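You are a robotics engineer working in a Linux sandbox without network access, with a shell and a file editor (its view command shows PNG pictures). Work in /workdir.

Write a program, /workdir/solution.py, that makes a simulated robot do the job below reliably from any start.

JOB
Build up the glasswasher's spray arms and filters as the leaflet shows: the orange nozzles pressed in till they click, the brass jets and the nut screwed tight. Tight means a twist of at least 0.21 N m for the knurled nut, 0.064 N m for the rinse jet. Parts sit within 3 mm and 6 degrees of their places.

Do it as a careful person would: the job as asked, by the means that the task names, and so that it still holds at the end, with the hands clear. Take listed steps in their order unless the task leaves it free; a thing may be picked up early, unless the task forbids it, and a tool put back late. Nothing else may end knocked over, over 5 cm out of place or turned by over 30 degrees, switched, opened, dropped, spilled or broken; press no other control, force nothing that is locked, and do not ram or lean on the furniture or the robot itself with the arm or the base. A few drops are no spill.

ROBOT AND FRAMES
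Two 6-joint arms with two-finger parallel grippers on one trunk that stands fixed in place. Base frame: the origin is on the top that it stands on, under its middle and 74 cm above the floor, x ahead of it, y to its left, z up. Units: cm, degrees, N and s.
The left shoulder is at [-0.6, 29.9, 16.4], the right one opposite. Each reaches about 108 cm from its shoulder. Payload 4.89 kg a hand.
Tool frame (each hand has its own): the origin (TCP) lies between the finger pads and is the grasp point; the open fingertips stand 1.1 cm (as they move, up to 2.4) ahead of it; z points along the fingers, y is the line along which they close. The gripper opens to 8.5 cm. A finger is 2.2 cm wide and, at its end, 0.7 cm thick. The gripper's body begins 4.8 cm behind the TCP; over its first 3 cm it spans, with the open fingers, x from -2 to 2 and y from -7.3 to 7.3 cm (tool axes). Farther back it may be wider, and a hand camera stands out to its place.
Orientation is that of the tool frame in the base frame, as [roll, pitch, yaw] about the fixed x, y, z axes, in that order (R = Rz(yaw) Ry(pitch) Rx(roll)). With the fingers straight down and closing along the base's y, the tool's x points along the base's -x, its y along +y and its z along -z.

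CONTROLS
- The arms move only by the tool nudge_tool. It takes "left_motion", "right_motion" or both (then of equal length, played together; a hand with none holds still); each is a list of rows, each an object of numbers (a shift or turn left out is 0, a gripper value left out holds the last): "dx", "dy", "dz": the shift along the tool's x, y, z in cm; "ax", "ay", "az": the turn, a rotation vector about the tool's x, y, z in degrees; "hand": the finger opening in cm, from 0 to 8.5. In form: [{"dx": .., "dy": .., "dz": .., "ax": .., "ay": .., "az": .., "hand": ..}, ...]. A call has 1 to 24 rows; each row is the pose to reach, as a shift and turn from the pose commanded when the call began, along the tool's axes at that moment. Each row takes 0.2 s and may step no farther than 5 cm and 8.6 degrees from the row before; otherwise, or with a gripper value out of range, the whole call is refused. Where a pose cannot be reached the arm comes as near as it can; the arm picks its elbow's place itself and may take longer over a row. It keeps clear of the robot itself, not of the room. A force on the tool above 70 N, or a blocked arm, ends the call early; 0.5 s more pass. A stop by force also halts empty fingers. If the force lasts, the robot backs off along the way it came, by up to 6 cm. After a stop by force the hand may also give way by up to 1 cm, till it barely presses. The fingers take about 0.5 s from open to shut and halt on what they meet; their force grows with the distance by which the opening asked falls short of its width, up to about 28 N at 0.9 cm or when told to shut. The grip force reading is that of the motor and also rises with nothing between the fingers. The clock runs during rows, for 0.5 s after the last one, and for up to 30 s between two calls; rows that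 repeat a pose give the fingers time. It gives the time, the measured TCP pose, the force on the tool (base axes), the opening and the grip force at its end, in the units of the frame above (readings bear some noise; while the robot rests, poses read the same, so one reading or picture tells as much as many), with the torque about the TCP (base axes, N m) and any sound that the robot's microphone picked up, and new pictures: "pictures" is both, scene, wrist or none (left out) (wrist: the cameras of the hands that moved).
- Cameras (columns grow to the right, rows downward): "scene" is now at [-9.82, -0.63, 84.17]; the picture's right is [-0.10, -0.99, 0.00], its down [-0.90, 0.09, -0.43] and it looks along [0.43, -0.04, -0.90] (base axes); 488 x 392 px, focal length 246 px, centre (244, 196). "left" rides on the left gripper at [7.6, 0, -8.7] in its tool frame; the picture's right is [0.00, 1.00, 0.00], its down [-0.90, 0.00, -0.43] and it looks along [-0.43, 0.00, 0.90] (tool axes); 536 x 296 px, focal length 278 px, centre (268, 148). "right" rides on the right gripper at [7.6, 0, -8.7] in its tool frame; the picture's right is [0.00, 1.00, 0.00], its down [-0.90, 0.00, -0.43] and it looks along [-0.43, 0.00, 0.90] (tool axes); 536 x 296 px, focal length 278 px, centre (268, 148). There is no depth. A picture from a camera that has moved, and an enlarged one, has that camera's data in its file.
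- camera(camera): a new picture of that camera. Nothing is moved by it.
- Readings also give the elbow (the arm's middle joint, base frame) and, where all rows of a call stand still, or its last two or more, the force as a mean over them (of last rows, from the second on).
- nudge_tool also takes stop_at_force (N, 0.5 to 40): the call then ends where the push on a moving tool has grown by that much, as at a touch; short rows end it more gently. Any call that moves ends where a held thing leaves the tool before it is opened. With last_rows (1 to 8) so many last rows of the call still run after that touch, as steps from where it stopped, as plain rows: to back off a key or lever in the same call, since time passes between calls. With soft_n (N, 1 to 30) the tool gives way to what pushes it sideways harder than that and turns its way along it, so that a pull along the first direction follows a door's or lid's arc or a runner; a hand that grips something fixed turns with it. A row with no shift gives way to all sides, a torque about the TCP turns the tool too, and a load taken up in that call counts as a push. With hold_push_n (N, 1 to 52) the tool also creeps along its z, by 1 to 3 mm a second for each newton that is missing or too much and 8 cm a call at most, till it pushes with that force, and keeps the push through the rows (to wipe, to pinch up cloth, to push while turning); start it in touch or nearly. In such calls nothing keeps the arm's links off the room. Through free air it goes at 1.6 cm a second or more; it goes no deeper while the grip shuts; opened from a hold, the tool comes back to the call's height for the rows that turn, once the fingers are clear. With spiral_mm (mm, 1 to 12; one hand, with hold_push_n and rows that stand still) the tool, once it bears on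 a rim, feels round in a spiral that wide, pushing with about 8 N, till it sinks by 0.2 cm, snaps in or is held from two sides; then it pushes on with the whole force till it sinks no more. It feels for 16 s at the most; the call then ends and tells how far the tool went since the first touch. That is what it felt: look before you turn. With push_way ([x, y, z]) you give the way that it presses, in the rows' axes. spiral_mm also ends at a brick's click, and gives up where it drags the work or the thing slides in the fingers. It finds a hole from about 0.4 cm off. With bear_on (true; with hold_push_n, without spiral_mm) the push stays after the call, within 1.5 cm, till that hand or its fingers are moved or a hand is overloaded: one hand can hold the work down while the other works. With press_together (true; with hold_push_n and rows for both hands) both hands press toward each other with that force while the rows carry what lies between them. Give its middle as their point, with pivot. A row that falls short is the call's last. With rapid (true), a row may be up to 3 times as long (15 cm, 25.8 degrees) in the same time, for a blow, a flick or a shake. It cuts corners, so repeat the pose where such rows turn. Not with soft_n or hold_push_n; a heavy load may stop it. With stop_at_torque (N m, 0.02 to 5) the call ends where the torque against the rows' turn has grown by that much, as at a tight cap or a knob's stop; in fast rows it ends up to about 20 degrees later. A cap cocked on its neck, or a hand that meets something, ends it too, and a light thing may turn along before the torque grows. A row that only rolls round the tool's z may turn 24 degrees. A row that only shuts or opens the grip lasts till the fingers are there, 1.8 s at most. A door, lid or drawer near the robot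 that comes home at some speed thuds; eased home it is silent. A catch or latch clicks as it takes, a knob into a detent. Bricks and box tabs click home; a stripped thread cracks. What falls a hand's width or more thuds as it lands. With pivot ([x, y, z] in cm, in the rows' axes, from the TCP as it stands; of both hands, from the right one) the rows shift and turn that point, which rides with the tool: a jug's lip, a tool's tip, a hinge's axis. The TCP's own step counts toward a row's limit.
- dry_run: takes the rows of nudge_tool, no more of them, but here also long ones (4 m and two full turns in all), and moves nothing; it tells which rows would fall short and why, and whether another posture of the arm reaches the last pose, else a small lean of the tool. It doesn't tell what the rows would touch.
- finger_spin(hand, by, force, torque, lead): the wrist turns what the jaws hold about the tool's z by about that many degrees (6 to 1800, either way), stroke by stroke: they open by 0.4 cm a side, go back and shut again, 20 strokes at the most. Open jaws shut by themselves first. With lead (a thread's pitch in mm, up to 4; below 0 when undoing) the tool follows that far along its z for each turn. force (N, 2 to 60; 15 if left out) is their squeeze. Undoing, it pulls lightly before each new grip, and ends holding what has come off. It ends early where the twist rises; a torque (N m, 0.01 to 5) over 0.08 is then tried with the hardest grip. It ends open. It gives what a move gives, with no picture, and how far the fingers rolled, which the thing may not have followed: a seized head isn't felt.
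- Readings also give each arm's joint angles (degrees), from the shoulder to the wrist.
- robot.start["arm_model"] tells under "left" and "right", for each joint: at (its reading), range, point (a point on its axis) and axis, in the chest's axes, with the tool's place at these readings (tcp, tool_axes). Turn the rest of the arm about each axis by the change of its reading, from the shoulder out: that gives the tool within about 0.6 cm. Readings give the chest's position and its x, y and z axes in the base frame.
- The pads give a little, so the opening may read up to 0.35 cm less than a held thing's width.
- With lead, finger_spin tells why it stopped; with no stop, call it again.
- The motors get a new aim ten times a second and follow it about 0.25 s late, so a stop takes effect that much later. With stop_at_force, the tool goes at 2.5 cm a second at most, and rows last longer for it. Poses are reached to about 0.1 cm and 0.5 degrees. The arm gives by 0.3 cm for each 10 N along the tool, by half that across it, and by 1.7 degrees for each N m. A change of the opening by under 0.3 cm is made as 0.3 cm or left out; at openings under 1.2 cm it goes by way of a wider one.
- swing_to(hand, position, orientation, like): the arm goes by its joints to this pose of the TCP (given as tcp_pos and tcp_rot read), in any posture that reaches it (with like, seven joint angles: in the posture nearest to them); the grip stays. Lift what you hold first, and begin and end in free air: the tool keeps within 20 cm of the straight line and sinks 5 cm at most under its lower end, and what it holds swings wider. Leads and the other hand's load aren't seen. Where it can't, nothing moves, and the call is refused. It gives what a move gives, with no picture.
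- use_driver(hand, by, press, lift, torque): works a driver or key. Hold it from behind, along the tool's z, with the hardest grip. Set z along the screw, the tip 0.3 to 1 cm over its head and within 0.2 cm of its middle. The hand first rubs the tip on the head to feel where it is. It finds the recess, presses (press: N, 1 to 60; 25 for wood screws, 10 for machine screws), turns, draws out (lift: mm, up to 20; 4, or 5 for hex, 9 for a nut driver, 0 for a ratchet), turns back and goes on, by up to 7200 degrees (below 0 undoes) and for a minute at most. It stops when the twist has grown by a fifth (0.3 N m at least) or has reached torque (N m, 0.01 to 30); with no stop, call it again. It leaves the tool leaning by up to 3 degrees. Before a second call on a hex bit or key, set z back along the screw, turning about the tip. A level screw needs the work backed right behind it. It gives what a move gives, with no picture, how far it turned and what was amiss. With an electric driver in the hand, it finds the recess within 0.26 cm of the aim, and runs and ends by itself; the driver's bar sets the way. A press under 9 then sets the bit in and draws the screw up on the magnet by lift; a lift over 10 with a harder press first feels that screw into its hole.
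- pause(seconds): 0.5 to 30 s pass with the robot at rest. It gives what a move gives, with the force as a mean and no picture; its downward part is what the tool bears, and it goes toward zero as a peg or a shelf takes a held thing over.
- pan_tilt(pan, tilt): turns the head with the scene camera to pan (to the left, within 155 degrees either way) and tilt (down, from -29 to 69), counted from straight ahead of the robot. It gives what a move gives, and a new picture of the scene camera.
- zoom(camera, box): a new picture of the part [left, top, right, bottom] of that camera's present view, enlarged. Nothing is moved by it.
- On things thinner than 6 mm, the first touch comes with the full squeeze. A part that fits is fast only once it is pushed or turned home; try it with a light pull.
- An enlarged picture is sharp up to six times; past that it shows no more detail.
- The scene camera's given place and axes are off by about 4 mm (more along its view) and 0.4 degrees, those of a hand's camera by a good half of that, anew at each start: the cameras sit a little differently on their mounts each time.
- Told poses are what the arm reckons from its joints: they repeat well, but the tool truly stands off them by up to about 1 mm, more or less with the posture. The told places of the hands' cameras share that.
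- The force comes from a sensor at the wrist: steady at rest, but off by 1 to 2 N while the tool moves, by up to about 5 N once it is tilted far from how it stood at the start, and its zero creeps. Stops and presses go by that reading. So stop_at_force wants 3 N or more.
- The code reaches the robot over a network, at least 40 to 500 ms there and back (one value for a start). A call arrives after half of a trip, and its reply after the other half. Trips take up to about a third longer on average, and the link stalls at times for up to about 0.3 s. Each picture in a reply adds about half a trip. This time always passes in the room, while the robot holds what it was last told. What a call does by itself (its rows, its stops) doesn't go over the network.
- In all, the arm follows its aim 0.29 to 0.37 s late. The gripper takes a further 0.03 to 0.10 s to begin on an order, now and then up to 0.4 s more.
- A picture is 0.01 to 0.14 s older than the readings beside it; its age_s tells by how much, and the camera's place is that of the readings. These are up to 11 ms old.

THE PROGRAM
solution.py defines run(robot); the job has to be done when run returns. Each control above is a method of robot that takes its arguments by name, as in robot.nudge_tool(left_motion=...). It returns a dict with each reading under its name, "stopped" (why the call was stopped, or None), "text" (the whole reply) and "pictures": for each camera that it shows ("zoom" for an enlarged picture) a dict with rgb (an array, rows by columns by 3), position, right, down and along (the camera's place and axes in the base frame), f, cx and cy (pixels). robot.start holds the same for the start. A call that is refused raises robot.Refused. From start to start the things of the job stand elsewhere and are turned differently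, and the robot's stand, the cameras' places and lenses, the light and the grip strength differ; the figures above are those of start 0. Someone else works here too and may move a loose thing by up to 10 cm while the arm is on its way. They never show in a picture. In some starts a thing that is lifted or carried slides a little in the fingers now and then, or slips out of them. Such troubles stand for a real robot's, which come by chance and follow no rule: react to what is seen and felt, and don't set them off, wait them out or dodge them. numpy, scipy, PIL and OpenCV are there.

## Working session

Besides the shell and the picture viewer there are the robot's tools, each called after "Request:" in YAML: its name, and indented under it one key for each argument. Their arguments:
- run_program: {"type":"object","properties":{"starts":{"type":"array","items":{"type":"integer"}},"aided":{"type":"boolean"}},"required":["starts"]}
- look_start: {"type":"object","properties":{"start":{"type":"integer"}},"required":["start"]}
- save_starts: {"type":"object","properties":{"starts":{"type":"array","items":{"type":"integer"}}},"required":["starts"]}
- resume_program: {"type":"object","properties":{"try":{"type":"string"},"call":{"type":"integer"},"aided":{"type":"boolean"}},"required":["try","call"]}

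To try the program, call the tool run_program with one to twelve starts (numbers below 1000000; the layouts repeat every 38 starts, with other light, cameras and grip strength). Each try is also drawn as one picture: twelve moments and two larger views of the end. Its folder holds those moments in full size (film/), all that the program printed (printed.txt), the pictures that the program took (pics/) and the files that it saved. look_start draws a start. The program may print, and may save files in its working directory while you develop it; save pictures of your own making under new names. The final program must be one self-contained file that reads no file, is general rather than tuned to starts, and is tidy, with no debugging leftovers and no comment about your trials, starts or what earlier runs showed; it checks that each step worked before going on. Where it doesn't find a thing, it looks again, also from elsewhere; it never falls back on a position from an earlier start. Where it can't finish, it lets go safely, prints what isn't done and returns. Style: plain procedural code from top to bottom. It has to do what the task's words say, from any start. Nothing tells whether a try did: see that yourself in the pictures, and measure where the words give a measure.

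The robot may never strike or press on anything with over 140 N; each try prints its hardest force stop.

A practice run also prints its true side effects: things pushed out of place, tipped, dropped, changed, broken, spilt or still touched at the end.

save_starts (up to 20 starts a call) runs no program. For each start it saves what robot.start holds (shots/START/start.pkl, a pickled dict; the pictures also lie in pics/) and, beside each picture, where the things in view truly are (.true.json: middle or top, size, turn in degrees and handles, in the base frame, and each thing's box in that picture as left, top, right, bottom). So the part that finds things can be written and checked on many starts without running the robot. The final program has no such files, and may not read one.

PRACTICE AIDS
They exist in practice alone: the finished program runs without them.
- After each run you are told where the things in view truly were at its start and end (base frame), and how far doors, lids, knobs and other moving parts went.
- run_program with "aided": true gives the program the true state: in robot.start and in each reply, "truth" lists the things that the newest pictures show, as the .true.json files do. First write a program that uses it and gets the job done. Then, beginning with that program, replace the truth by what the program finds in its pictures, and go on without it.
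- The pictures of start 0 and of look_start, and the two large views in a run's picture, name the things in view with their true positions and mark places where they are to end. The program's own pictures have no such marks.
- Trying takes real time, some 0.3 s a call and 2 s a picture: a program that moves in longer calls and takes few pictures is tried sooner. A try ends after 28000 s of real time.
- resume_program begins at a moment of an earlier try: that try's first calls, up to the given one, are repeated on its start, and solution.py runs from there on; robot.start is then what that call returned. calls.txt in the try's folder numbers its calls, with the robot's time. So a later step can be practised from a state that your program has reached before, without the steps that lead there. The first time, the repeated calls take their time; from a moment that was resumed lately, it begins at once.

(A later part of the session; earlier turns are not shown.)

```bash
cd /workdir/dev; sed -n 1,330p p7_job.py; 
```

```text
# ---------------------------------------------------------------- looking closely

def reseat():
    for name in SEATS:
        if name in SEATED:
            WORLD[name] = dict(kind=PARTS[name], pose=seat_of(name) @ SEATED[name])


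def over_its_place(name, pose, within):
    return SEATS[name][0] in ("plate", *SEATED) and length((pose - seat_of(name))[:2, 3]) < within


def calibrate_hand(robot, hand):
    """Find how a hand's camera sits on its mount, from the plate seen all round; gives the plate's pose."""
    point, views = carry(WORLD["plate"]["pose"], (0, 0, 7)), []
    for yaw, tilt in ((-150, 0), (-90, 10), (-30, -25), (0, 15), (30, 0), (90, -10), (150, 0)):
        tool = looking_at(point, yaw + 10 * unrest("plate"), tilt, 26)
        if clearance(hand, tool, hand_balls(8.5), obstacles(hand)) > 1:
            travel(robot, hand, tool)
            views.append(close_up(robot, hand, point, 12))
    if len(views) < 3:
        raise Setback("there is no room to look at the plate")
    plate = dict(kind="plate", pose=fit(views, "plate", WORLD["plate"]["pose"], [0.6, 0.6, 0, 0, 0, 1], 1.5)[0])
    calibrate(views, [(plate, [0.5, 0.5, 0.03, 0.03, 0.03, 1])])
    if fit(views, "plate", plate["pose"], [0.1, 0.1, 0, 0, 0, 0.1], 0)[1] < 0.4:
        raise Setback("the pictures of the plate don't agree")
    return plate["pose"]


def first_survey(robot):
    """Find the board, the leaflet and the plate, correct all three cameras on the plate, and find the parts."""
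    LENS.clear()
    view = FIRST["scene"] = overview(robot)
    find_board(view)
    find_leaflet(view)
    find_plate(view)
    left, right = (calibrate_hand(robot, hand) for hand in SIDE)
    if length(left[:3, 3] - right[:3, 3]) > 0.5:
        raise Setback("the two hands don't agree on where the plate is")
    WORLD["plate"]["pose"] = left @ from_twist(to_twist(inverse(left) @ right) / 2)
    calibrate([view], [(WORLD["plate"], [0.01] * 6), (WORLD["board"], [1, 1, 0.03, 0.03, 0.03, 1])])
    find_leaflet(view)
    assign(view, list(PARTS))


def survey_again(robot):
    """Find the plate and the loose parts anew, but for one just measured; hidden ones are taken to have stayed."""
    view = overview(robot)
    pose, match = best_fit([view], "plate", WORLD["plate"]["pose"], [0.4, 0.4, 0, 0, 0, 1], 1.0, solids_of(SEATED))
    log("survey plate", rd(to_twist(inverse(WORLD["plate"]["pose"]) @ pose)), rd(match))  #D
    if match < 0.5:
        find_plate(view)
    elif length(pose[:3, 3] - WORLD["plate"]["pose"][:3, 3]) > 0.3:
        WORLD["plate"]["pose"] = pose
    reseat()
    loose = [name for name in PARTS if name not in SEATED and not WORLD.get(name, {}).pop("measured", False)]
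    before = [WORLD[name] for name in loose if name in WORLD]
    before = [thing for thing in before if credit(view, thing["kind"], place_of(thing)[None])[0]]
    view["expected"] = KDTree(np.vstack([changes(view, FIRST["scene"]), *map(place_of, before)])[:, :2])
    if loose:
        assign(view, loose)
    for thing in before:
        missing = [name for name in loose if name not in WORLD and PARTS[name] == thing["kind"]]
        if missing and all(length(place_of(thing) - place_of(WORLD[name])) > 1.3 for name in PARTS if name in WORLD):
            WORLD[missing[0]] = thing
    log("survey", {n: rd(place_of(WORLD[n]), 1) + [rd(WORLD[n].get("match", 0))] if n in WORLD else None for n in loose})  #D


def search(robot, name):
    """Take a known part of the same kind, or else look over the table with the hands' cameras."""
    for other in PARTS:
        if PARTS[other] == PARTS[name] and other in WORLD and other not in SEATED:
            WORLD[name] = WORLD.pop(other)
            return
    for x, y in itertools.product((13, 28, 43, 55), (0, -15, 15, -30, 30, -45, 45)):
        point = np.array([x, y, floor_at((x, y, 0))], float)
        for view in look_round(robot, point, 11, 27):
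            assign(view, [name], (point, 11))
            if name in WORLD:
                return
    REFUTED.clear()
    raise Setback("the %s is nowhere to be seen" % PARTS[name])


def locate(robot, name, hand=None):
    """Measure a loose part from two sides, if possible with this hand."""
    kind, point = PARTS[name], place_of(WORLD[name])
    views = list(look_round(robot, point, size_of(kind) + 1.2, 18 + size_of(kind) / 2, name, hand))
    if not views:
        raise Setback("there is no room to look at the %s" % kind)
    pose, match = measure(views, name)
    if not over_its_place(name, pose, 0.5):
        match *= elbow_room(kind, pose)
    log("located", name, rd(carry(pose, middle_of(kind))), rd(lean_of(pose)), rd(match))  #D
    if match < 0.7: keep("loc_%04d" % READ["clock"], dict(views=views, name=name, world=WORLD, lens=LENS))  #D
    WORLD[name]["measured"] = match > 0.7
    if match < (0.5 if kind in HUES else 0.6):
        REFUTED.append((kind, point))
        raise Setback("the %s is not where it was" % kind)
    WORLD[name]["pose"] = pose


def look_again(robot, hand, name):
    """A part's pose as the hand sees it from where it is, unless something stands before it."""
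    thing = WORLD[name]
    kind, pose, point = thing["kind"], thing["pose"], place_of(thing)
    thing["measured"] = False
    view, blockers = close_up(robot, hand, point, size_of(kind) + 0.8), neighbours(name, point)
    if len(seen_edges(view, kind, pose, blockers)[0]) < 0.45 * len(seen_edges(view, kind, pose)[0]):
        log("again hidden")  #D
        return pose
    spread = on_the_level(pose, 0.2, 1.0 if "holes" in SHAPES[kind] else 3.0)
    pose, match = best_fit([view], kind, pose, spread + np.r_[[0.02] * 3, 0.3, 0.3, 0], 0.5, blockers)
    log("again", rd(to_twist(inverse(thing["pose"]) @ pose)), rd(match))  #D
    if match < 0.5:
        raise Setback("the %s has moved" % kind)
    return pose


def check_hold(robot, hand):
    """Measure how the held part sits in the fingers; tells whether it was plainly seen."""
    name, in_hand = HELD[hand]
    kind, pose = PARTS[name], tool_now(hand) @ in_hand
    view = close_up(robot, hand, carry(pose, middle_of(kind)), min(size_of(kind), 6.0) + 0.8)
    for slack in (1, 2.5):
        spread = [0.3 * slack, 0.12, 0.2 * slack, 1, 5 * slack, 0.5 * ("holes" in SHAPES[kind])]
        seen, match = best_fit([view], kind, pose, spread, 0.7 * slack)
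        log("hold", rd(to_twist(inverse(pose) @ seen)), rd(match))  #D
        if match > 0.55:
            HELD[hand] = name, inverse(tool_now(hand)) @ seen
            return True
    return False


def refit(views, name, point, spread, reach):
    """Fit the plate, or a part on it, anew."""
    thing, blockers = WORLD[name], neighbours(name, point, 16)
    for hand, (held, in_hand) in HELD.items():
        blockers += placed(SHAPES[PARTS[held]]["solids"], tool_now(hand) @ in_hand)
    pose, match = best_fit(views, thing["kind"], thing["pose"], spread, reach, blockers)
    log("refit", name, rd(carry(pose @ inverse(thing["pose"]), point) - point, 3), rd(to_twist(inverse(thing["pose"]) @ pose)[3:]), rd(match))  #D
    if match < 0.45:
        raise Setback("the %s is not where it was" % thing["kind"])
    thing["pose"] = pose
    if "holes" in SHAPES[thing["kind"]]:
        SEATED[name] = turn("z", heading((inverse(seat_of(name)) @ pose)[:3, 0]))


def check_seat(robot, hand, name):
    """Measure the thing that takes a part: first as a whole, then close round the part's place."""
    carrier, _, rim, _ = SEATS[name]
    mouth = (0, 0, rim + SHAPES[PARTS[name]]["low"])
    point = carry(seat_of(name), mouth)
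    view = close_up(robot, hand, point, 12)
    refit([view], "plate", point, [0.4, 0.4, 0, 0, 0, 0.5], 1.0)
    reseat()
    loose = carrier != "plate"
    if loose:
        refit([view], carrier, point, [0.15, 0.15, 0.05, 0.5, 0.5, 1.5], 0.6)
    point = carry(seat_of(name), mouth)
    view = close_up(robot, hand, point, 3.2)
    refit([view], carrier, point, [0.15, 0.15, 0.02 * loose, 0.1 * loose, 0.1 * loose, 0.1], 0.35)


def seen_in_place(robot, hand, name):
    """Whether the hand's camera shows a part where it is taken to sit."""
    kind, pose, point = PARTS[name], WORLD[name]["pose"], place_of(WORLD[name])
    view = close_up(robot, hand, point, min(size_of(kind), 6.0) + 1.0)
    spread = [0.15, 0.15, 0.05, 1, 1, 1.0 * ("holes" in SHAPES[kind])]
    seen, match = best_fit([view], kind, pose, spread, 0.4, neighbours(name, point))
    off = to_twist(inverse(pose) @ seen)
    log("in place?", name, rd(off), rd(match))  #D
    return match > 0.5 and length(off[:3]) < 0.4 and length(off[3:]) < 5


# ---------------------------------------------------------------- picking up and setting down

def close_on(robot, hand, tool, width, kind):
    """Feel the last bit of the way to a grip, and shut the fingers."""
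    slide(robot, hand, tool @ shift(z=-2.5), 1.5)
    if feel_toward(robot, hand, tool, 5, 0.25) or length((tool_now(hand) - tool)[:3, 3]) > 0.35:
        log("  short by", rd(to_twist(inverse(tool) @ tool_now(hand))), READ[hand + "_wrist_force"])  #D
        BUMPED.append(tool)
        raise Setback("the fingers did not get round the %s" % kind)
    set_fingers(robot, hand, width - 1.5)
    if not grips_something(hand):
        raise Setback("the fingers missed the %s" % kind)


def lift_clear(robot, hand):
    """Raise the held part straight up, off the spindle or out of a recess if it is there."""
    name, in_hand = HELD[hand]
    pose, rise = tool_now(hand) @ in_hand, 3.0
    if over_its_place(name, pose, 2.5):
        rise = max(rise, SEATS[name][3] + 2 - (pose - seat_of(name))[2, 3])
    if feel_toward(robot, hand, shift(z=rise) @ AIM[hand], 18, 0.45):
        let_go(robot, hand)
        raise Setback("the %s is held fast" % PARTS[name])


def pick_up(robot, name, move):
    hand, width = move["hand"], move["width"]
    log("PLAN", name, hand, "final" if move["final"] else rd(move["goal"][:3, 3]), "lean", rd(lean_of(move["goal"]), 0), "slant", rd(180 - lean_of(move["pose"] @ move["grip"]), 0), rd(180 - lean_of(move["goal"] @ move["grip"]), 0), "spare", move["spare"], "cost", rd(move["cost"]))  #D
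    set_fingers(robot, hand, width + move["spare"])
    travel(robot, hand, move["pose"] @ move["grip"] @ shift(z=-5))
    WORLD[name]["pose"] = look_again(robot, hand, name) @ inverse(WORLD[name]["pose"]) @ move["pose"]
    close_on(robot, hand, WORLD[name]["pose"] @ move["grip"], width, PARTS[name])
    HELD[hand] = name, inverse(move["grip"])
    lift_clear(robot, hand)


def let_go(robot, hand):
    name, in_hand = HELD.pop(hand)
    WORLD[name]["pose"] = tool_now(hand) @ in_hand
    set_fingers(robot, hand, opening_now(hand) + 0.7)
    slide(robot, hand, AIM[hand] @ shift(z=-5), 0.5)


def set_down(robot, hand, goal):
    travel(robot, hand, shift(z=3) @ goal @ inverse(HELD[hand][1]))
    planned = goal @ inverse(HELD[hand][1])
    if lean_of(goal) < 1:
        check_hold(robot, hand)
    tool = goal @ inverse(HELD[hand][1])
    if angle(tool[:3, 2], planned[:3, 2]) > 12:
        tool = planned
    slide(robot, hand, shift(z=2.5) @ tool, 0.8)
    if not feel_toward(robot, hand, shift(z=0.5) @ tool, 4, 0.2):
        feel_toward(robot, hand, shift(z=-0.5) @ tool, 3, 0.06)
    log("set down", rd(tool_now(hand)[2, 3] - tool[2, 3]))  #D
    let_go(robot, hand)


def make_room(robot, name):
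    """Move the nearest loose part that can be gripped away from one that can't."""
    point = place_of(WORLD[name])
    gaps = {other: distances(point[None], packed(solids_of([other])))[0]
            for other in PARTS if other in WORLD and other != name and other not in SEATED}
    for other in sorted(gaps, key=lambda one: gaps[one] + 2 * unrest(name)):
        if gaps[other] < 9:
            locate(robot, other)
            move = plan_move(other, False)
            if move:
                pick_up(robot, other, move)
                return set_down(robot, move["hand"], move["goal"])
    raise Setback("there is no room to grip the %s" % PARTS[name])


# ---------------------------------------------------------------- putting a part in its place

def beside(hand, name, tool):
    """A free pose near one over a part's place, from which the camera sees that place past the fingers."""
    balls, pack = carried_balls(hand, opening_now(hand)), obstacles(hand)
    level = turn("z", heading(tool[:3, 1]) - 90)
    offsets = [(2.5, y, 2.5) for y in (4.5, -4.5)] * ("holes" in SHAPES[PARTS[name]])
    offsets = offsets or [(size_of(PARTS[name]) / 2 + 0.5, y, z) for z in (2.5, 4, 6) for y in (0, 2, -2)]
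    options = [shift(*carry(level, offset)) @ tool for offset in offsets]
    return max(options, key=lambda pose: min(1.0, clearance(hand, pose, balls, pack)) + unrest(name) / 4)


def touch_down(robot, hand, name, tool, force):
    """Lower a held part till the push has grown by a force; gives how far it then is over its place."""
    rim = SEATS[name][2]
    for low, step in ((rim + 0.3, 0.2), (rim - 0.6, 0.06), (0.3, 0.25), (-0.8, 0.06)):
        drop = AIM[hand][2, 3] - tool[2, 3] - low
        if drop > 0.15 and feel_toward(robot, hand, shift(z=-drop) @ AIM[hand], force, step):
            break
    log("  at", rd(tool_now(hand)[:3, 3] - tool[:3, 3], 3), READ[hand + "_wrist_force"])  #D
    return tool_now(hand)[2, 3] - tool[2, 3]


def drop_in(robot, hand, name, tool):
    """Lower a loosely fitting part into its place, feeling round where it sticks; tells whether it got there."""
    height, felt_round = np.inf, False
    for _ in range(8):
        before, height = height, touch_down(robot, hand, name, tool, 6)
        if height < 0.25:
            return height > -0.6
        if before - height < 0.1:
            if felt_round:
                break
            felt_round = True
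            send(robot, hand, [AIM[hand]] * 2, hold_push_n=8, spiral_mm=3, push_way=(-AIM[hand][2, :3]).tolist())
    return False


def work_in(robot, hand, name, tool):
    """Work a nozzle into its hole with small turns, and only then press it hard; tells whether it went in."""
    start, in_hand, snaps, rest = AIM[hand], HELD[hand][1], len(HEARD), READ[hand + "_wrist_force"][2]
    inside = 0.6 - 0.035 * abs(SEATS[name][1][0, 3])  # the arm rocks, the more the farther out it is pressed
    trail = []  #D
    for depth in np.arange(0.3, 2.6, 0.15):
        turns = [in_hand @ turn("z", degrees) @ inverse(in_hand) for degrees in (6, 12, 6, 0, -6, -12, -6, 0, 0, 0)]
        send(robot, hand, [shift(z=-depth) @ start @ one for one in turns])
        height, push = tool_now(hand)[2, 3] - tool[2, 3], READ[hand + "_wrist_force"][2] - rest
        trail.append("%.2f:%.0f" % (height, push))  #D
        if len(HEARD) > snaps or push > (24 if height < inside else 7):
            break
    log("  worked", *trail, "snap" * (len(HEARD) > snaps))  #D
    slide(robot, hand, shift(z=0.1) @ tool_now(hand))
    return len(HEARD) > snaps or -0.3 < height < inside


def start_thread(robot, hand, name, tool):
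    """Set a screwed part on its thread, and tell by a light pull whether the thread has taken it."""
    height = touch_down(robot, hand, name, tool, 3)
    stopped = feel_toward(robot, hand, shift(z=0.6) @ AIM[hand], 4, 0.06)
    log("  thread taken", stopped, rd(tool_now(hand)[2, 3] - tool[2, 3] - height), READ[hand + "_wrist_force"])  #D
    return stopped and tool_now(hand)[2, 3] - tool[2, 3] < height + 0.25


def insert(robot, hand, goal):
    """Bring the held part into its place; a nozzle is pressed in and a thread is started before it is let go."""
    name, snaps = HELD[hand][0], len(HEARD)
    kind, free, spin = PARTS[name], SEATS[name][3], inverse(seat_of(name)) @ goal
    put_in = start_thread if kind in THREADS else work_in if kind in PROUD else drop_in
    for attempt in range(6):
        travel(robot, hand, beside(hand, name, shift(z=free) @ seat_of(name) @ spin @ inverse(HELD[hand][1])))
        if not check_hold(robot, hand):
            raise Setback("the %s is askew in the fingers" % kind)
        check_seat(robot, hand, name)
        aside = carry(turn("z", 137 * attempt), (0.14 * (attempt > 0), 0, 0))
        tool = shift(*aside) @ seat_of(name) @ spin @ inverse(HELD[hand][1])
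        if clearance(hand, shift(z=0.3) @ tool, hand_balls(opening_now(hand)), obstacles(hand)) < -0.1:
            raise Setback("the %s has slid too far in the fingers" % kind)
        slide(robot, hand, shift(z=free + 2) @ tool, 1.5)
        slide(robot, hand, shift(z=free + 0.8) @ tool, 1.0)
        send(robot, hand, line(AIM[hand], shift(z=free + 0.3) @ tool, 0.2) + [shift(z=free + 0.3) @ tool])
```

```bash
cd /workdir/dev; sed -n 331,600p p7_job.py; cat p8_run.py; cat dbg.py; cat mk.sh final.sh; ls /workdir /workdir/tmp | head -150
```

```text
        if kind in PROUD:
            line_up(robot, hand, AIM[hand], carry(HELD[hand][1], (0, 0, SHAPES[kind]["low"])))
        if put_in(robot, hand, name, tool):
            break
        lift_clear(robot, hand)
    else:
        raise Setback("the %s won't go in" % kind)
    SEATED[name] = shift(z=0 if kind == "wash nozzle" and len(HEARD) > snaps else PROUD.get(kind, 0))
    let_go(robot, hand)
    reseat()
    if not seen_in_place(robot, hand, name):
        del SEATED[name]
        raise Setback("the %s is not seen in its place" % kind)


def press_till_snap(robot, hand):
    """Press down in small steps till a snap is heard or the push is firm; tells whether it snapped."""
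    start, snaps, rest = AIM[hand], len(HEARD), READ[hand + "_wrist_force"][2]
    for depth in np.arange(0.3, 1.9, 0.15):
        send(robot, hand, [shift(z=-depth) @ start] * 2)
        if len(HEARD) > snaps or READ[hand + "_wrist_force"][2] - rest > 24:
            break
    log("  pressed", rd(depth), rd(tool_now(hand)[:3, 3] - start[:3, 3]), READ[hand + "_wrist_force"], len(HEARD) - snaps)  #D
    slide(robot, hand, shift(z=0.1) @ tool_now(hand))
    return len(HEARD) > snaps


# ---------------------------------------------------------------- making parts fast

def come_over(robot, name, tips, width, sweep_=0):
    """Bring the better placed hand over a point for its fingertips, with room to turn; gives the hand and its goal."""
    options = []
    for hand, yaw in itertools.product(SIDE, range(0, 360, 15 if "tubes" in SHAPES[PARTS[name]] else 180)):
        tool, pack = tips @ downward(yaw) @ shift(z=-fingertip(width)), obstacles(hand, without=[name])
        cost = awkwardness(hand, tool, width, 1.6, (), pack) + unrest(name) + length(tool[:3, 3] - AIM[hand][:3, 3]) / 50
        if cost < np.inf:
            turned = [tool @ turn("z", a) for a in np.linspace(-sweep_, sweep_, 9)]
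            cost += sum(clearance(hand, pose, hand_balls(width + 1.6), pack) < 0.03 for pose in turned)
            options.append((cost, hand, tool))
    if not options:
        raise Setback("there is no room over the %s" % PARTS[name])
    _, hand, tool = min(options, key=lambda option: option[0])
    set_fingers(robot, hand, width + 1.6)
    travel(robot, hand, tool @ shift(z=-5))
    return hand, tool


def press_home(robot, name):
    """Press on a nozzle with shut fingertips till it snaps in or is felt to be home."""
    hand, tool = come_over(robot, name, seat_of(name) @ shift(z=SHAPES[PARTS[name]]["high"]), 0)
    tool = shift(*(look_again(robot, hand, name) - WORLD[name]["pose"])[:2, 3]) @ tool
    set_fingers(robot, hand, 0)
    slide(robot, hand, shift(z=1.5) @ tool, 1.5)
    touched = feel_toward(robot, hand, shift(z=-0.6) @ tool, 4, 0.08)
    home = touched and (press_till_snap(robot, hand) or tool_now(hand)[2, 3] - tool[2, 3] < 0.15)
    log("  press home", touched, home, rd(tool_now(hand)[2, 3] - tool[2, 3]))  #D
    slide(robot, hand, shift(z=5) @ tool, 1.0)
    if not home:
        raise Setback("a nozzle did not click in")
    SEATED[name] = shift()


def withstands(robot, hand, twist):
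    """Grip what lies between the fingers and twist it by degrees; tells whether it holds against that twist."""
    start, width, rest = AIM[hand], opening_now(hand), READ[hand + "_wrist_torque"][2]
    set_fingers(robot, hand, 0)
    for degrees in np.arange(1.0, 24, 1.0):
        send(robot, hand, [start @ turn("z", degrees)] * 3)
        reached = READ[hand + "_wrist_torque"][2] - rest
        if reached >= twist:
            break
    log("  twist", degrees, rd(reached), "rest", rest)  #D
    set_fingers(robot, hand, width)
    return reached >= twist


def screw_home(robot, name):
    """Screw a started part in till the twist rises, and check its depth and that it is tight."""
    kind, half_width, lowest = PARTS[name], GRIPS[PARTS[name]][0], GRIPS[PARTS[name]][3]
    hand, tool = come_over(robot, name, seat_of(name) @ shift(z=lowest), 2 * half_width, 100)
    tool = shift(*(look_again(robot, hand, name) - WORLD[name]["pose"])[:2, 3]) @ tool
    height = SEATED[name][2, 3]
    slide(robot, hand, shift(z=height + 2) @ tool, 1.5)
    if feel_toward(robot, hand, shift(z=height) @ tool, 5, 0.25):
        raise Setback("the fingers met something on the way to the %s" % kind)
    down = height == 0
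    for _ in range(7):
        if down and withstands(robot, hand, THREADS[kind][1]):
            SEATED[name] = shift()
            return slide(robot, hand, AIM[hand] @ shift(z=-5), 1.0)
        turns = np.clip(height / PITCH + 1, 1, 5)
        reply = note(robot.finger_spin(hand=hand, by=float(360 * turns), lead=10 * PITCH, torque=THREADS[kind][0]))
        resync(hand)
        height = AIM[hand][2, 3] - tool[2, 3]
        log("  spun", rd(AIM[hand][:3, 3] - tool[:3, 3]), rd(joints_now(hand)[5]), READ[hand + "_wrist_force"])  #D
        SEATED[name], down = shift(z=max(0, height)), reply["stopped"] and height < 0.6 * PROUD[kind]
        if height < 0:
            slide(robot, hand, shift(z=-height) @ AIM[hand])
    raise Setback("the %s did not come tight" % kind)


def straighten(robot, name):
    """Pinch an arm near its end, so that it turns within its play to where the leaflet shows it."""
    end = max((8.15, -8.15), key=lambda x: -carry(seat_of(name), (x, 0, 0))[0])
    width = 2 * GRIPS[PARTS[name]][0]
    hand, tool = come_over(robot, name, seat_of(name) @ shift(end, 0, 0.3), width)
    close_on(robot, hand, tool, width, PARTS[name])
    set_fingers(robot, hand, width + 1.6)
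    slide(robot, hand, AIM[hand] @ shift(z=-5), 1.0)


# ---------------------------------------------------------------- the job

def height_in_place(name):
    """How far over its place a part sits, if it is in it; else None."""
    off = inverse(seat_of(name)) @ WORLD[name]["pose"]
    turned = "holes" in SHAPES[PARTS[name]] and abs(off[1, 0]) > 0.1
    if length(off[:2, 3]) < 0.4 and lean_of(off) < 5 and off[2, 3] < PROUD.get(PARTS[name], 0) + 0.25 and not turned:
        return max(0.01, off[2, 3]) if PARTS[name] in PROUD else 0.0
    return None


def bring(robot, name):
    """Make one move that brings a part nearer to its place."""
    if name not in WORLD:
        search(robot, name)
    move = plan_move(name, True)
    locate(robot, name, move and move["hand"])
    if height_in_place(name) is not None:
        SEATED[name] = shift(z=height_in_place(name))
        return reseat()
    move = plan_move(name, True)
    if not move:
        return make_room(robot, name)
    pick_up(robot, name, move)
    (insert if move["final"] else set_down)(robot, move["hand"], move["goal"])


def fit_part(robot, name):
    for _ in range(6):
        if name not in SEATED:
            bring(robot, name)
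    if name not in SEATED:
        raise Setback("the %s could not be brought to its place" % PARTS[name])
    if PARTS[name] in THREADS:
        screw_home(robot, name)
    elif SEATED[name][2, 3]:
        press_home(robot, name)
    reseat()
    DONE.add(name)
    checkpoint(name)  #D


def free_hands(robot):
    """After a setback, set down what is still held and draw both hands back."""
    for hand in SIDE:
        if hand in HELD and not grips_something(hand):
            name, in_hand = HELD.pop(hand)
            WORLD[name]["pose"] = AIM[hand] @ in_hand
        if hand in HELD:
            name, in_hand = HELD[hand]
            lift_clear(robot, hand)
            pose = WORLD[name]["pose"]
            foot = np.r_[pose[:2, 3], carry(pose, part_balls(PARTS[name])[:, :3])[:, 2].min()]
            rest = shift(*-foot) @ pose if "tubes" in SHAPES[PARTS[name]] else np.eye(4)
            way = dict(grip=inverse(in_hand), width=opening_now(hand), rest=rest)
            goal = best_release(hand, name, way, free_spots(name), {one: obstacles(one) for one in SIDE})[1]
            set_down(robot, hand, pose if goal is None else goal)
        elif AIM[hand][2, 3] < 25:
            if grips_something(hand):
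                set_fingers(robot, hand, opening_now(hand) + 0.7)
            back = AIM[hand] @ shift(z=-4)
            feel_toward(robot, hand, back if joints_for(hand, back) is not None else shift(z=4) @ AIM[hand], 15, 0.45)


def recover(robot, name):
    """Free the hands and find everything anew; a part last had near its place is first looked for there."""
    free_hands(robot)
    near = name in WORLD and name in PARTS and name not in SEATED and over_its_place(name, WORLD[name]["pose"], 2)
    survey_again(robot)
    if near:
        elsewhere = WORLD.get(name)
        for height in (PROUD.get(PARTS[name], 0), SEATS[name][2]):
            WORLD[name] = dict(kind=PARTS[name], pose=seat_of(name) @ shift(z=height))
            try:
                return locate(robot, name)
            except Setback:
                del WORLD[name]
        if elsewhere:
            WORLD[name] = elsewhere


def persist(robot, name, step, *arguments):
    """Do a step, putting things in order and trying afresh after each setback; tells whether it was done."""
    upset = False
    for _ in range(12):
        try:
            if upset:
                recover(robot, name) if "plate" in WORLD and name != "plate" else free_hands(robot)
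                upset = False
            step(robot, *arguments)
            return True
        except (Setback, robot.Refused) as setback:
            print("%s: %s" % (name, setback))
            log("SETBACK", name, setback)  #D
            TRIES[name], upset = TRIES.get(name, 0) + 1, True
    return False


def arms_askew(robot):
    """Measure the plate and both arms anew; gives the arms that stand turned from their places."""
    point = carry(WORLD["plate"]["pose"], (0, 0, 8))
    views = list(look_round(robot, point, 14, 28))
    refit(views, "plate", point, [0.4, 0.4, 0, 0, 0, 0.5], 1.0)
    reseat()
    for arm in ARMS:
        refit(views, arm, point, [0.15, 0.15, 0.05, 0.5, 0.5, 1.5], 0.6)
    reseat()
    log("arms", [rd(heading(SEATED[arm][:3, 0])) for arm in ARMS])  #D
    return [arm for arm in ARMS if abs(heading(SEATED[arm][:3, 0])) > 1.0]


def review(robot):
    """Look over the finished work: set the arms straight, and note which parts are not seen in their places."""
    for _ in range(3):
        askew = arms_askew(robot)
        if not askew:
            break
        for arm in askew:
            straighten(robot, arm)
    screw_home(robot, "knurled nut")
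    unseen = [name for name in PARTS if name not in COVERED]
    for view in look_round(robot, carry(WORLD["plate"]["pose"], (0, 0, 8)), 14, 28):
        unseen = [name for name in unseen if not seen_in_place(robot, view["camera"], name)]
    for name in unseen:
        views = look_round(robot, place_of(WORLD[name]), 3, 22, name)
        if not any(seen_in_place(robot, view["camera"], name) for view in views):
            del SEATED[name]
            DONE.remove(name)


def begin(robot):
    note(robot.start)
    for hand in SIDE:
        FIRST[hand] = as_view(robot.start["pictures"][hand], hand)
        AIM[hand], ASKED[hand] = tool_now(hand), opening_now(hand)
        slide(robot, hand, shift(z=max(0, 45 - AIM[hand][2, 3])) @ AIM[hand])


def finish(robot):
    free_hands(robot)
    for hand in SIDE:
        park(robot, hand)


ARMS = ("wash arm", "rinse arm")
COVERED = ("bearing ring", "spacer sleeve", "thrust washer")
ORDER = (["overflow pipe", "filter cup", "fine sieve", "bearing ring", "wash arm"]
         + ["wash nozzle %d" % i for i in range(1, 7)] + ["spacer sleeve", "rinse arm", "thrust washer", "knurled nut"]
         + ["rinse jet %d" % i for i in range(1, 5)])


def run(robot):
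    robot = Counted(robot)  #D
    begin(robot)
    going, checked = persist(robot, "plate", first_survey), False
    checkpoint("survey")  #D
    for _ in range(3):
        for name in ORDER:
            going = going and (name in DONE or persist(robot, name, fit_part, name))
        checked = going = going and persist(robot, "review", review)
        if not going or len(DONE) == len(ORDER):
            break
    persist(robot, "plate", finish)
    missing = [name for name in ORDER if name not in DONE] + ["the last check"] * (not checked)
    print("Not done: " + ", ".join(missing) if missing else "All parts are in their places.")
    log("END", missing, TRIES)  #D
import builtins, pickle, time, json
def log(*a):
    builtins.print('[%.0f]'%READ.get('clock',0),*a,file=open('log.txt','a'))
def rd(x,n=2): return np.round(np.asarray(x,float),n).tolist()
def trace(hand,poses,opening,options,reply):
    ex=[l for l in extra(reply) if 'the commanded pose now lies' not in l]
    if ex or (reply['stopped'] and 'as much as was asked' not in reply['stopped']): log('   send',hand,len(poses),opening,options,'|',(reply['stopped'] or '')[:90],ex)
def keep(name,obj):
    def small(o):
        if isinstance(o,dict): return {k:(np.clip(v,0,255).astype('u1') if k=='rgb' and o.get('camera')!='scene' else v.astype('f2') if k=='rgb' else small(v)) for k,v in o.items() if k not in('cache',)}
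        if isinstance(o,list): return [small(v) for v in o]
        return o
    pickle.dump(small(obj),open(name+'.pkl','wb'))
STATE=None; CALLS=[0]; TRUTH={}
class Counted:
    def __init__(s,r): s.r=r; s.start=r.start; s.Refused=r.Refused
    def __getattr__(s,n):
        def call(**k):
            CALLS[0]+=1; out=getattr(s.r,n)(**k)
            if 'truth' in out: TRUTH['now']=out['truth']
            if n in('finger_spin',): log('   ',n,k,extra(out))
            return out
        return call
def extra(reply): return [l for l in reply['text'].split('\n') if not l.startswith(('left_','right_','chest','head','clock','left joints','right joints'))]
def checkpoint(tag):
    log('== CHECKPOINT',CALLS[0],tag)
    wide={h:dict(v,rgb=np.zeros(v['rgb'].shape[:2]+(0,),'f4'),cache={}) for h,v in FIRST.items() if h!='scene'}
    if tag=='survey': keep('first',dict(FIRST['scene'],whole=None))
    pickle.dump(dict(WORLD=WORLD,LENS=LENS,AIM=AIM,HELD=HELD,TRIES=TRIES,SEATED=SEATED,DONE=DONE,ASKED=ASKED,wide=wide,calls=CALLS[0],READ={k:v for k,v in READ.items() if k.startswith(('left','right'))}),open('state_%d.pkl'%CALLS[0],'wb'))
def restore(robot):
    if STATE is None: return False
    import base64; S=pickle.loads(base64.b64decode(STATE))
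    if isinstance(S['SEATED'],set): S['DONE']=set(S['SEATED']); S['SEATED']={n:shift() for n in S['SEATED']}; S['ASKED']={h:0. if h in S['HELD'] else 8.5 for h in SIDE}
    for k in('WORLD','LENS','AIM','HELD','TRIES','READ','SEATED','DONE','ASKED'): globals()[k].update(S[k])
    note(robot.start); FIRST.update(S['wide']); CALLS[0]=S['calls']; FIRST['scene']=None; return True
def truth_of(kind,near):
    T=[t for t in TRUTH.get('now',[]) if t['name']==kind]
    if not T: return None
    t=min(T,key=lambda t:length(t['centre']-near)); return t['centre'],t['tilt'],t['yaw']
def keepfit(views,kind,pose,spread,reach,blockers,best):
    if best[1]<.7 and 'clock' in READ: keep('fit_%04d'%READ['clock'],dict(views=views,kind=kind,pose=pose,spread=spread,reach=reach,blockers=blockers,best=best[0],lens=LENS))
#!/bin/bash
# usage: mk.sh runfile [state.pkl]
cd /workdir/dev; cat p1_model.py dbg.py p2_motion.py p3_camera.py p4_vision.py p5_find.py p6_plan.py p7_job.py $1 > ../solution.py
cd ..; if [ -n "$2" ]; then echo "STATE='$(base64 -w0 $2)'" >> solution.py; fi; python3 -m py_compile solution.py
#!/bin/bash
cd /workdir/dev; cat p1_model.py p2_motion.py p3_camera.py p4_vision.py p5_find.py p6_plan.py p7_job.py p8_run.py | grep -v '#D$' > ../solution.py
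cd ..; python3 -m py_compile solution.py; grep -nE "\b(log|rd|keep|keepfit|trace|checkpoint|Counted)\(" solution.py | grep -v np.log; awk 'length>120{print FILENAME": "FNR" long"}' solution.py; wc -l solution.py
/workdir:
__pycache__
dev
pics
runs
shots
solution.py
start0
tmp

/workdir/tmp:
1.txt
2.txt
a.png
a.py
b.png
b.py
c.py
dev_backup1
dev_backup2
dev_backup3
e1.py
e2.py
e3.py
edit.py
h.py
h2.py
h3.py
k.py
lay.py
m.png
m1.py
m2.py
m6.png
m7.png
n.py
o0.png
o11.png
o13.png
o16.png
o17.png
o3.png
o5.png
o6.png
o7.png
o8.png
p.py
parts.pkl
plate.pkl
q.py
q2.py
s.pkl
s.py
s0.png
s1.png
s2.png
s3.png
s_023_start0.png
s_023_start16.png
s_023_start3.png
s_023_start7.png
world0.pkl
world11.pkl
world13.pkl
world16.pkl
world17.pkl
world3.pkl
world5.pkl
world6.pkl
world7.pkl
world8.pkl
```

```bash
cd /workdir; cat tmp/h.py; cat tmp/s.py; cat dev/vis.py; cat tmp/edit.py; cat tmp/p.py; cat tmp/q.py; ls runs | tail -30; ls shots
```

```text
exec(open('/workdir/dev/vis.py').read()); exec(open('dev/p6_plan.py').read()); exec(open('dev/p7_job.py').read())
def zooms(run):
    calls=[l.split() for l in open('runs/%s/calls.txt'%run)]; T=[float(c[1]) for c in calls if c[3] in('zoom','pan_tilt')]
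    fs=sorted([f for f in glob.glob('runs/%s/pics/*.json'%run) if 'true' not in f and not f.split('/')[-1].startswith('000')],key=lambda f:int(f.split('/')[-1].split('_')[0]))
    assert len(T)==len(fs),(len(T),len(fs)); return np.array(T),fs
def tool_at(run,t):
    T,fs=zooms(run); i=np.flatnonzero(T<=t+.6)[-1]; j=json.load(open(fs[i])); j['rgb']=np.zeros((2,2,3)); return as_view(j,'x')['told']@inverse(CAMERA),fs[i]
def state_at(run,t):
    c=[(float(re.match(r'\[(\d+)',l).group(1)),int(l.split()[3])) for l in open('runs/%s/log.txt'%run) if 'CHECKPOINT' in l]
    return state('runs/%s/state_%d.pkl'%(run,[n for tt,n in c if tt<=t][-1]))
def report(hand,tool,op):
    q=joints_for(hand,tool); arm,upper=arm_balls(hand,q); hb=hand_balls(op); g=moved_balls(tool,hb); F=arm_frames(hand,q)
    S={n:solids_of([n]) for n in WORLD}; S.update({'room%d'%i:[s] for i,s in enumerate(ROOM)}); S['oarm']=arm_balls(OTHER[hand],PARKED)[1]; S['tray']=placed([TRAY],WORLD['board']['pose'])
    out=[]
    for n,s in S.items():
        for tag,B in (('arm',arm),('hand',g)):
            d=distances(B[:,:3],packed(s))-B[:,3]; i=d.argmin(); out.append((round(float(d[i]),1),n,tag,int(i) if tag=='arm' else rd(hb[i],1)))
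    print('  q',rd(q,0),'tcp',rd(tool[:3,3],1),'z',rd(tool[:3,2]),'x',rd(tool[:3,0]),'elbow',rd(F[1][:3,3],1),'wrist',rd(F[2][:3,3],1)); print('    ',[o for o in sorted(out,key=lambda o:o[0]) if o[2]=='arm'][:3],[o for o in sorted(out,key=lambda o:o[0]) if o[2]=='hand' and o[3][3]>1][:3])
if __name__=='__main__':
  for run,t in (('030_start0',1210),('030_start0',1257),('030_start3',556),('030_start3',1114),('030_start16',1615)):
    state_at(run,t); tool,f=tool_at(run,t); print(run,t,f); report('right',tool@shift(z=4.5),2.8)
  for run,t,d in (('030_start11',2498,2.4),('030_start18',1017,2.5)):
    state_at(run,t); tool,f=tool_at(run,t); print(run,t,f); report('right',shift(z=-d)@tool,1.7)
__name__='x'; exec(open('tmp/h.py').read())
def truth(s): return json.load(open(glob.glob('runs/0%s_start%d/truth.json'%('09' if s<10 else '10',s))[0]))
def log(*a): pass
for s,t,ns in eval(sys.argv[1]):
    run='030_start%d'%s; first=mosaic(run,0); T=truth(s)
    for n in ns:
        state_at(run,t); FIRST['scene']=first; REFUTED.clear(); TRIES['knurled nut']=1; TRIES['spacer sleeve']=1
        v=mosaic(run,n); ov=overview; overview=lambda r:v; t0=time.time(); survey_again(None); overview=ov
        bad=[]
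        for nme in PARTS:
            if nme in SEATED: continue
            if nme not in WORLD: bad.append((nme,None)); continue
            d=min(length((np.array(x['centre'])-place_of(WORLD[nme]))[:2]) for x in T if x['name']==PARTS[nme])
            if d>.8: bad.append((nme,rd(place_of(WORLD[nme]),1),rd(WORLD[nme].get('match',0))))
        print(s,t,n,'%.0fs'%(time.time()-t0),bad,[(k,rd(WORLD[k].get('match',0))) for k in('knurled nut','spacer sleeve') if k in WORLD and k not in SEATED],flush=True)
import sys,glob,os
os.chdir('/workdir')
for f in ('p1_model','dbg','p2_motion','p3_camera','p4_vision','p5_find'):
    if os.path.exists('dev/%s.py'%f): exec(compile(open('dev/%s.py'%f).read(),f,'exec'))
from PIL import Image
def log(*a): pass
def big(o):
    if isinstance(o,dict): return {k:(v.astype('f4') if k=='rgb' else big(v)) for k,v in o.items()}
    if isinstance(o,list): return [big(v) for v in o]
    return o
def loadp(f): return big(pickle.load(open(f,'rb')))
def data(s): return loadp('runs/015_start%d/data.pkl'%s)
STARTS=[0,3,5,6,7,8,11,13,16,17]
def tr(D,name): return [t for t in D['truth'] if t['name']==name]
def overlay(view,items,k=1,crop=None,gamma=1):
    im=(np.clip(view['rgb']/255,0,1)**gamma*255).astype('u1'); im=cv2.resize(im,None,fx=k,fy=k,interpolation=cv2.INTER_CUBIC)
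    for kind,pose in items:
        _,px,n,fl=seen_edges(view,kind,pose,view.get('blockers',[]))
        for p,f in zip(px,fl): cv2.circle(im,tuple(np.rint(((p+.5)*k-.5)*16).astype(int).tolist()),14,(0,255,0) if f else (255,0,255),-1,cv2.LINE_AA,4)
    return im
def sheet(ims,cols,name='tmp/m.png',scale=1):
    h=max(i.shape[0] for i in ims); w=max(i.shape[1] for i in ims); R=(len(ims)+cols-1)//cols
    W=np.zeros((h*R,w*cols,3),'u1')
    for k,i in enumerate(ims): W[k//cols*h:k//cols*h+i.shape[0],k%cols*w:k%cols*w+i.shape[1]]=i
    if scale!=1: W=cv2.resize(W,None,fx=scale,fy=scale,interpolation=cv2.INTER_AREA)
    Image.fromarray(W).save(name)
def whole_of(s,sc):
    f=sorted(glob.glob('runs/015_start%d/pics/*scene.png'%s))[-1]
    return dict(rgb=np.array(Image.open(f).convert('RGB'),'f4'),told=sc['told'],camera='scene',f=sc['f']/6,centre=np.array([243.5,195.5]))
def pic(run,n,cam):
    f=glob.glob('runs/%s*/pics/%03d_*.png'%(run,n))[0]; j=json.load(open(f[:-4]+'.json')); j['rgb']=np.array(Image.open(f).convert('RGB'))
    return as_view(j,cam)
def state(f):
    S=pickle.load(open(f,'rb'))
    for k in('WORLD','LENS','AIM','HELD','TRIES','READ','SEATED','DONE'): globals()[k].clear(); globals()[k].update(S.get(k,()))
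    return S
class Replay:
    """serves saved scene pictures of a run, starting at the nth whole scene picture"""
    def __init__(s,run,nth):
        fs=sorted(glob.glob('runs/%s/pics/*.png'%run),key=lambda f:int(f.split('/')[-1].split('_')[0])); i=[k for k,f in enumerate(fs) if f.endswith('_scene.png') and not f.split('/')[-1].startswith('000')][nth]; s.fs=fs[i:]
    def nxt(s):
        f=s.fs.pop(0); j=json.load(open(f[:-4]+'.json')); j['rgb']=np.array(Image.open(f).convert('RGB')); return j
    def pan_tilt(s,**k): return dict(pictures=dict(scene=s.nxt()))
    def zoom(s,**k): return dict(pictures=dict(zoom=s.nxt()))
def mosaic(run,nth):
    global park; p=park; park=lambda *a:None; v=overview(Replay(run,nth)); park=p; return v
import sys
def sub(f,old,new):
    p='/workdir/dev/'+f; s=open(p).read()
    assert s.count(old)==1,(f,s.count(old),old[:70])
    open(p,'w').write(s.replace(old,new))
def subfn(f,name,new):
    "replace a whole top-level function"
    import re
    p='/workdir/dev/'+f; s=open(p).read()
    m=re.search(r'^def %s\(.*?(?=^\S|\Z)'%name,s[:],re.S|re.M)
    start=s.index('def %s('%name); rest=s[start:]; n=re.search(r'\n\n\n?(?=\S)',rest); end=start+(n.start() if n else len(rest.rstrip('\n')))
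    open(p,'w').write(s[:start]+new.strip('\n')+s[end:])
exec(open('/workdir/dev/vis.py').read()); exec(open('dev/p6_plan.py').read()); exec(open('dev/p7_job.py').read())
def load(s):
    if os.path.exists('tmp/world%d.pkl'%s): W,L=pickle.load(open('tmp/world%d.pkl'%s,'rb'))
    else:
        fs=sorted(glob.glob('runs/*_start%d/state_*.pkl'%s),key=lambda f:(-int(f[5:8]),int(f.split('_')[-1][:-4]))); W=pickle.load(open(fs[0],'rb'))['WORLD']
    WORLD.clear(); WORLD.update(W); SEATED.clear()
for s in map(int,sys.argv[1:]):
    load(s); out=[]; T0=time.time()
    for n in ORDER:
        if n not in WORLD: continue
        o='%s(%.0f,%.0f;%.0f)'%(n.split()[1][:4],*place_of(WORLD[n])[:2],lean_of(WORLD[n]['pose'])); odd=False
        for k in range(4):
            t0=time.time()
            m=plan_move(n,True)
            if not m: o+=' FAIL'; odd=True; break
            o+=' %s%.0f/%.0f:%.1f%s'%(m['hand'][0],np.degrees(np.arctan2(m['grip'][0,2],-m['grip'][2,2])),180-lean_of(m['pose']@m['grip']),m['cost'],'[%.0fs]'%(time.time()-t0) if time.time()-t0>6 else '')
            odd|=m['cost']>6 or k>0
            WORLD[n]['pose']=m['goal']
            if m['final']: break
        WORLD[n]['pose']=seat_of(n)
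        if odd: out.append(o)
    print(s,'%.0fs'%(time.time()-T0),' | '.join(out),flush=True)
import sys; sys.argv=sys.argv[:1]
exec(open('tmp/p.py').read())
def why(hand,tool,op,without):
    q=joints_for(hand,tool)
    if q is None: return 'reach'
    hb=hand_balls(op); g=moved_balls(tool,hb); arm=forearm_balls(hand,q)
    S={n:solids_of([n]) for n in WORLD if n!=without}; S.update({'room%d'%i:[s] for i,s in enumerate(ROOM)}); S['oarm']=upper_arm(OTHER[hand],PARKED,3); S['tray']=placed([TRAY],WORLD['board']['pose']); S['own']=upper_arm(hand,q,1.4)
    out=[]
    for n,s in S.items():
        for tag,B in (('arm',arm),('hand',g)):
            if n=='own' and tag=='arm': continue
            d=distances(B[:,:3],packed(s))-B[:,3]; i=d.argmin(); out.append((round(float(d[i]),1),n,tag,int(i) if tag=='arm' else tuple(rd(hb[i],1))))
    return min(out)
if __name__=='__main__':
  from collections import Counter
  for s,target in ((16,'wash nozzle 2'),(8,'wash nozzle 3')):
    load(s)
    for n in ORDER:
        if n==target: break
        WORLD[n]['pose']=seat_of(n)
    m=plan_move(n,True); WORLD[n]['pose']=m['goal']; print(s,n,rd(place_of(WORLD[n])),rd(m['goal'][:3,2]),[rd(p,0) for c,p in free_spots(n)])
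    C=Counter(); ok=[]
    for way in ways_to_hold(n,0):
        for hand in SIDE:
            w=why(hand,way['pose']@way['grip'],way['width']+1.2,n)
            if w=='reach' or w[0]<0.03: C[hand,w if w=='reach' else w[1:]]+=1
            else: ok.append((hand,way))
    print(C.most_common(8),len(ok))
    for hand,way in ok[:3]:
        C=Counter()
        for c,spot in free_spots(n):
            for spin in range(0,360,15):
                w=why(hand,shift(*spot)@turn('z',spin)@way['rest']@way['grip'],way['width']+.5,n)
                C['ok' if w!='reach' and w[0]>.03 else w if w=='reach' else w[1:]]+=1
        print(hand,rd(180-lean_of(way['grip'])),C.most_common(6))
024_start0
025_start0
026_start0
027_start0
028_start0
029_start0
030_start0
030_start11
030_start16
030_start18
030_start3
030_start7
031_start3
032_start0
033_start1
033_start10
033_start2
033_start4
033_start5
033_start6
033_start8
033_start9
034_start12
034_start13
034_start14
034_start15
034_start17
034_start18
034_start19
034_start8
0
1
10
11
12
13
14
15
16
17
18
19
2
3
4
5
6
7
8
9
```

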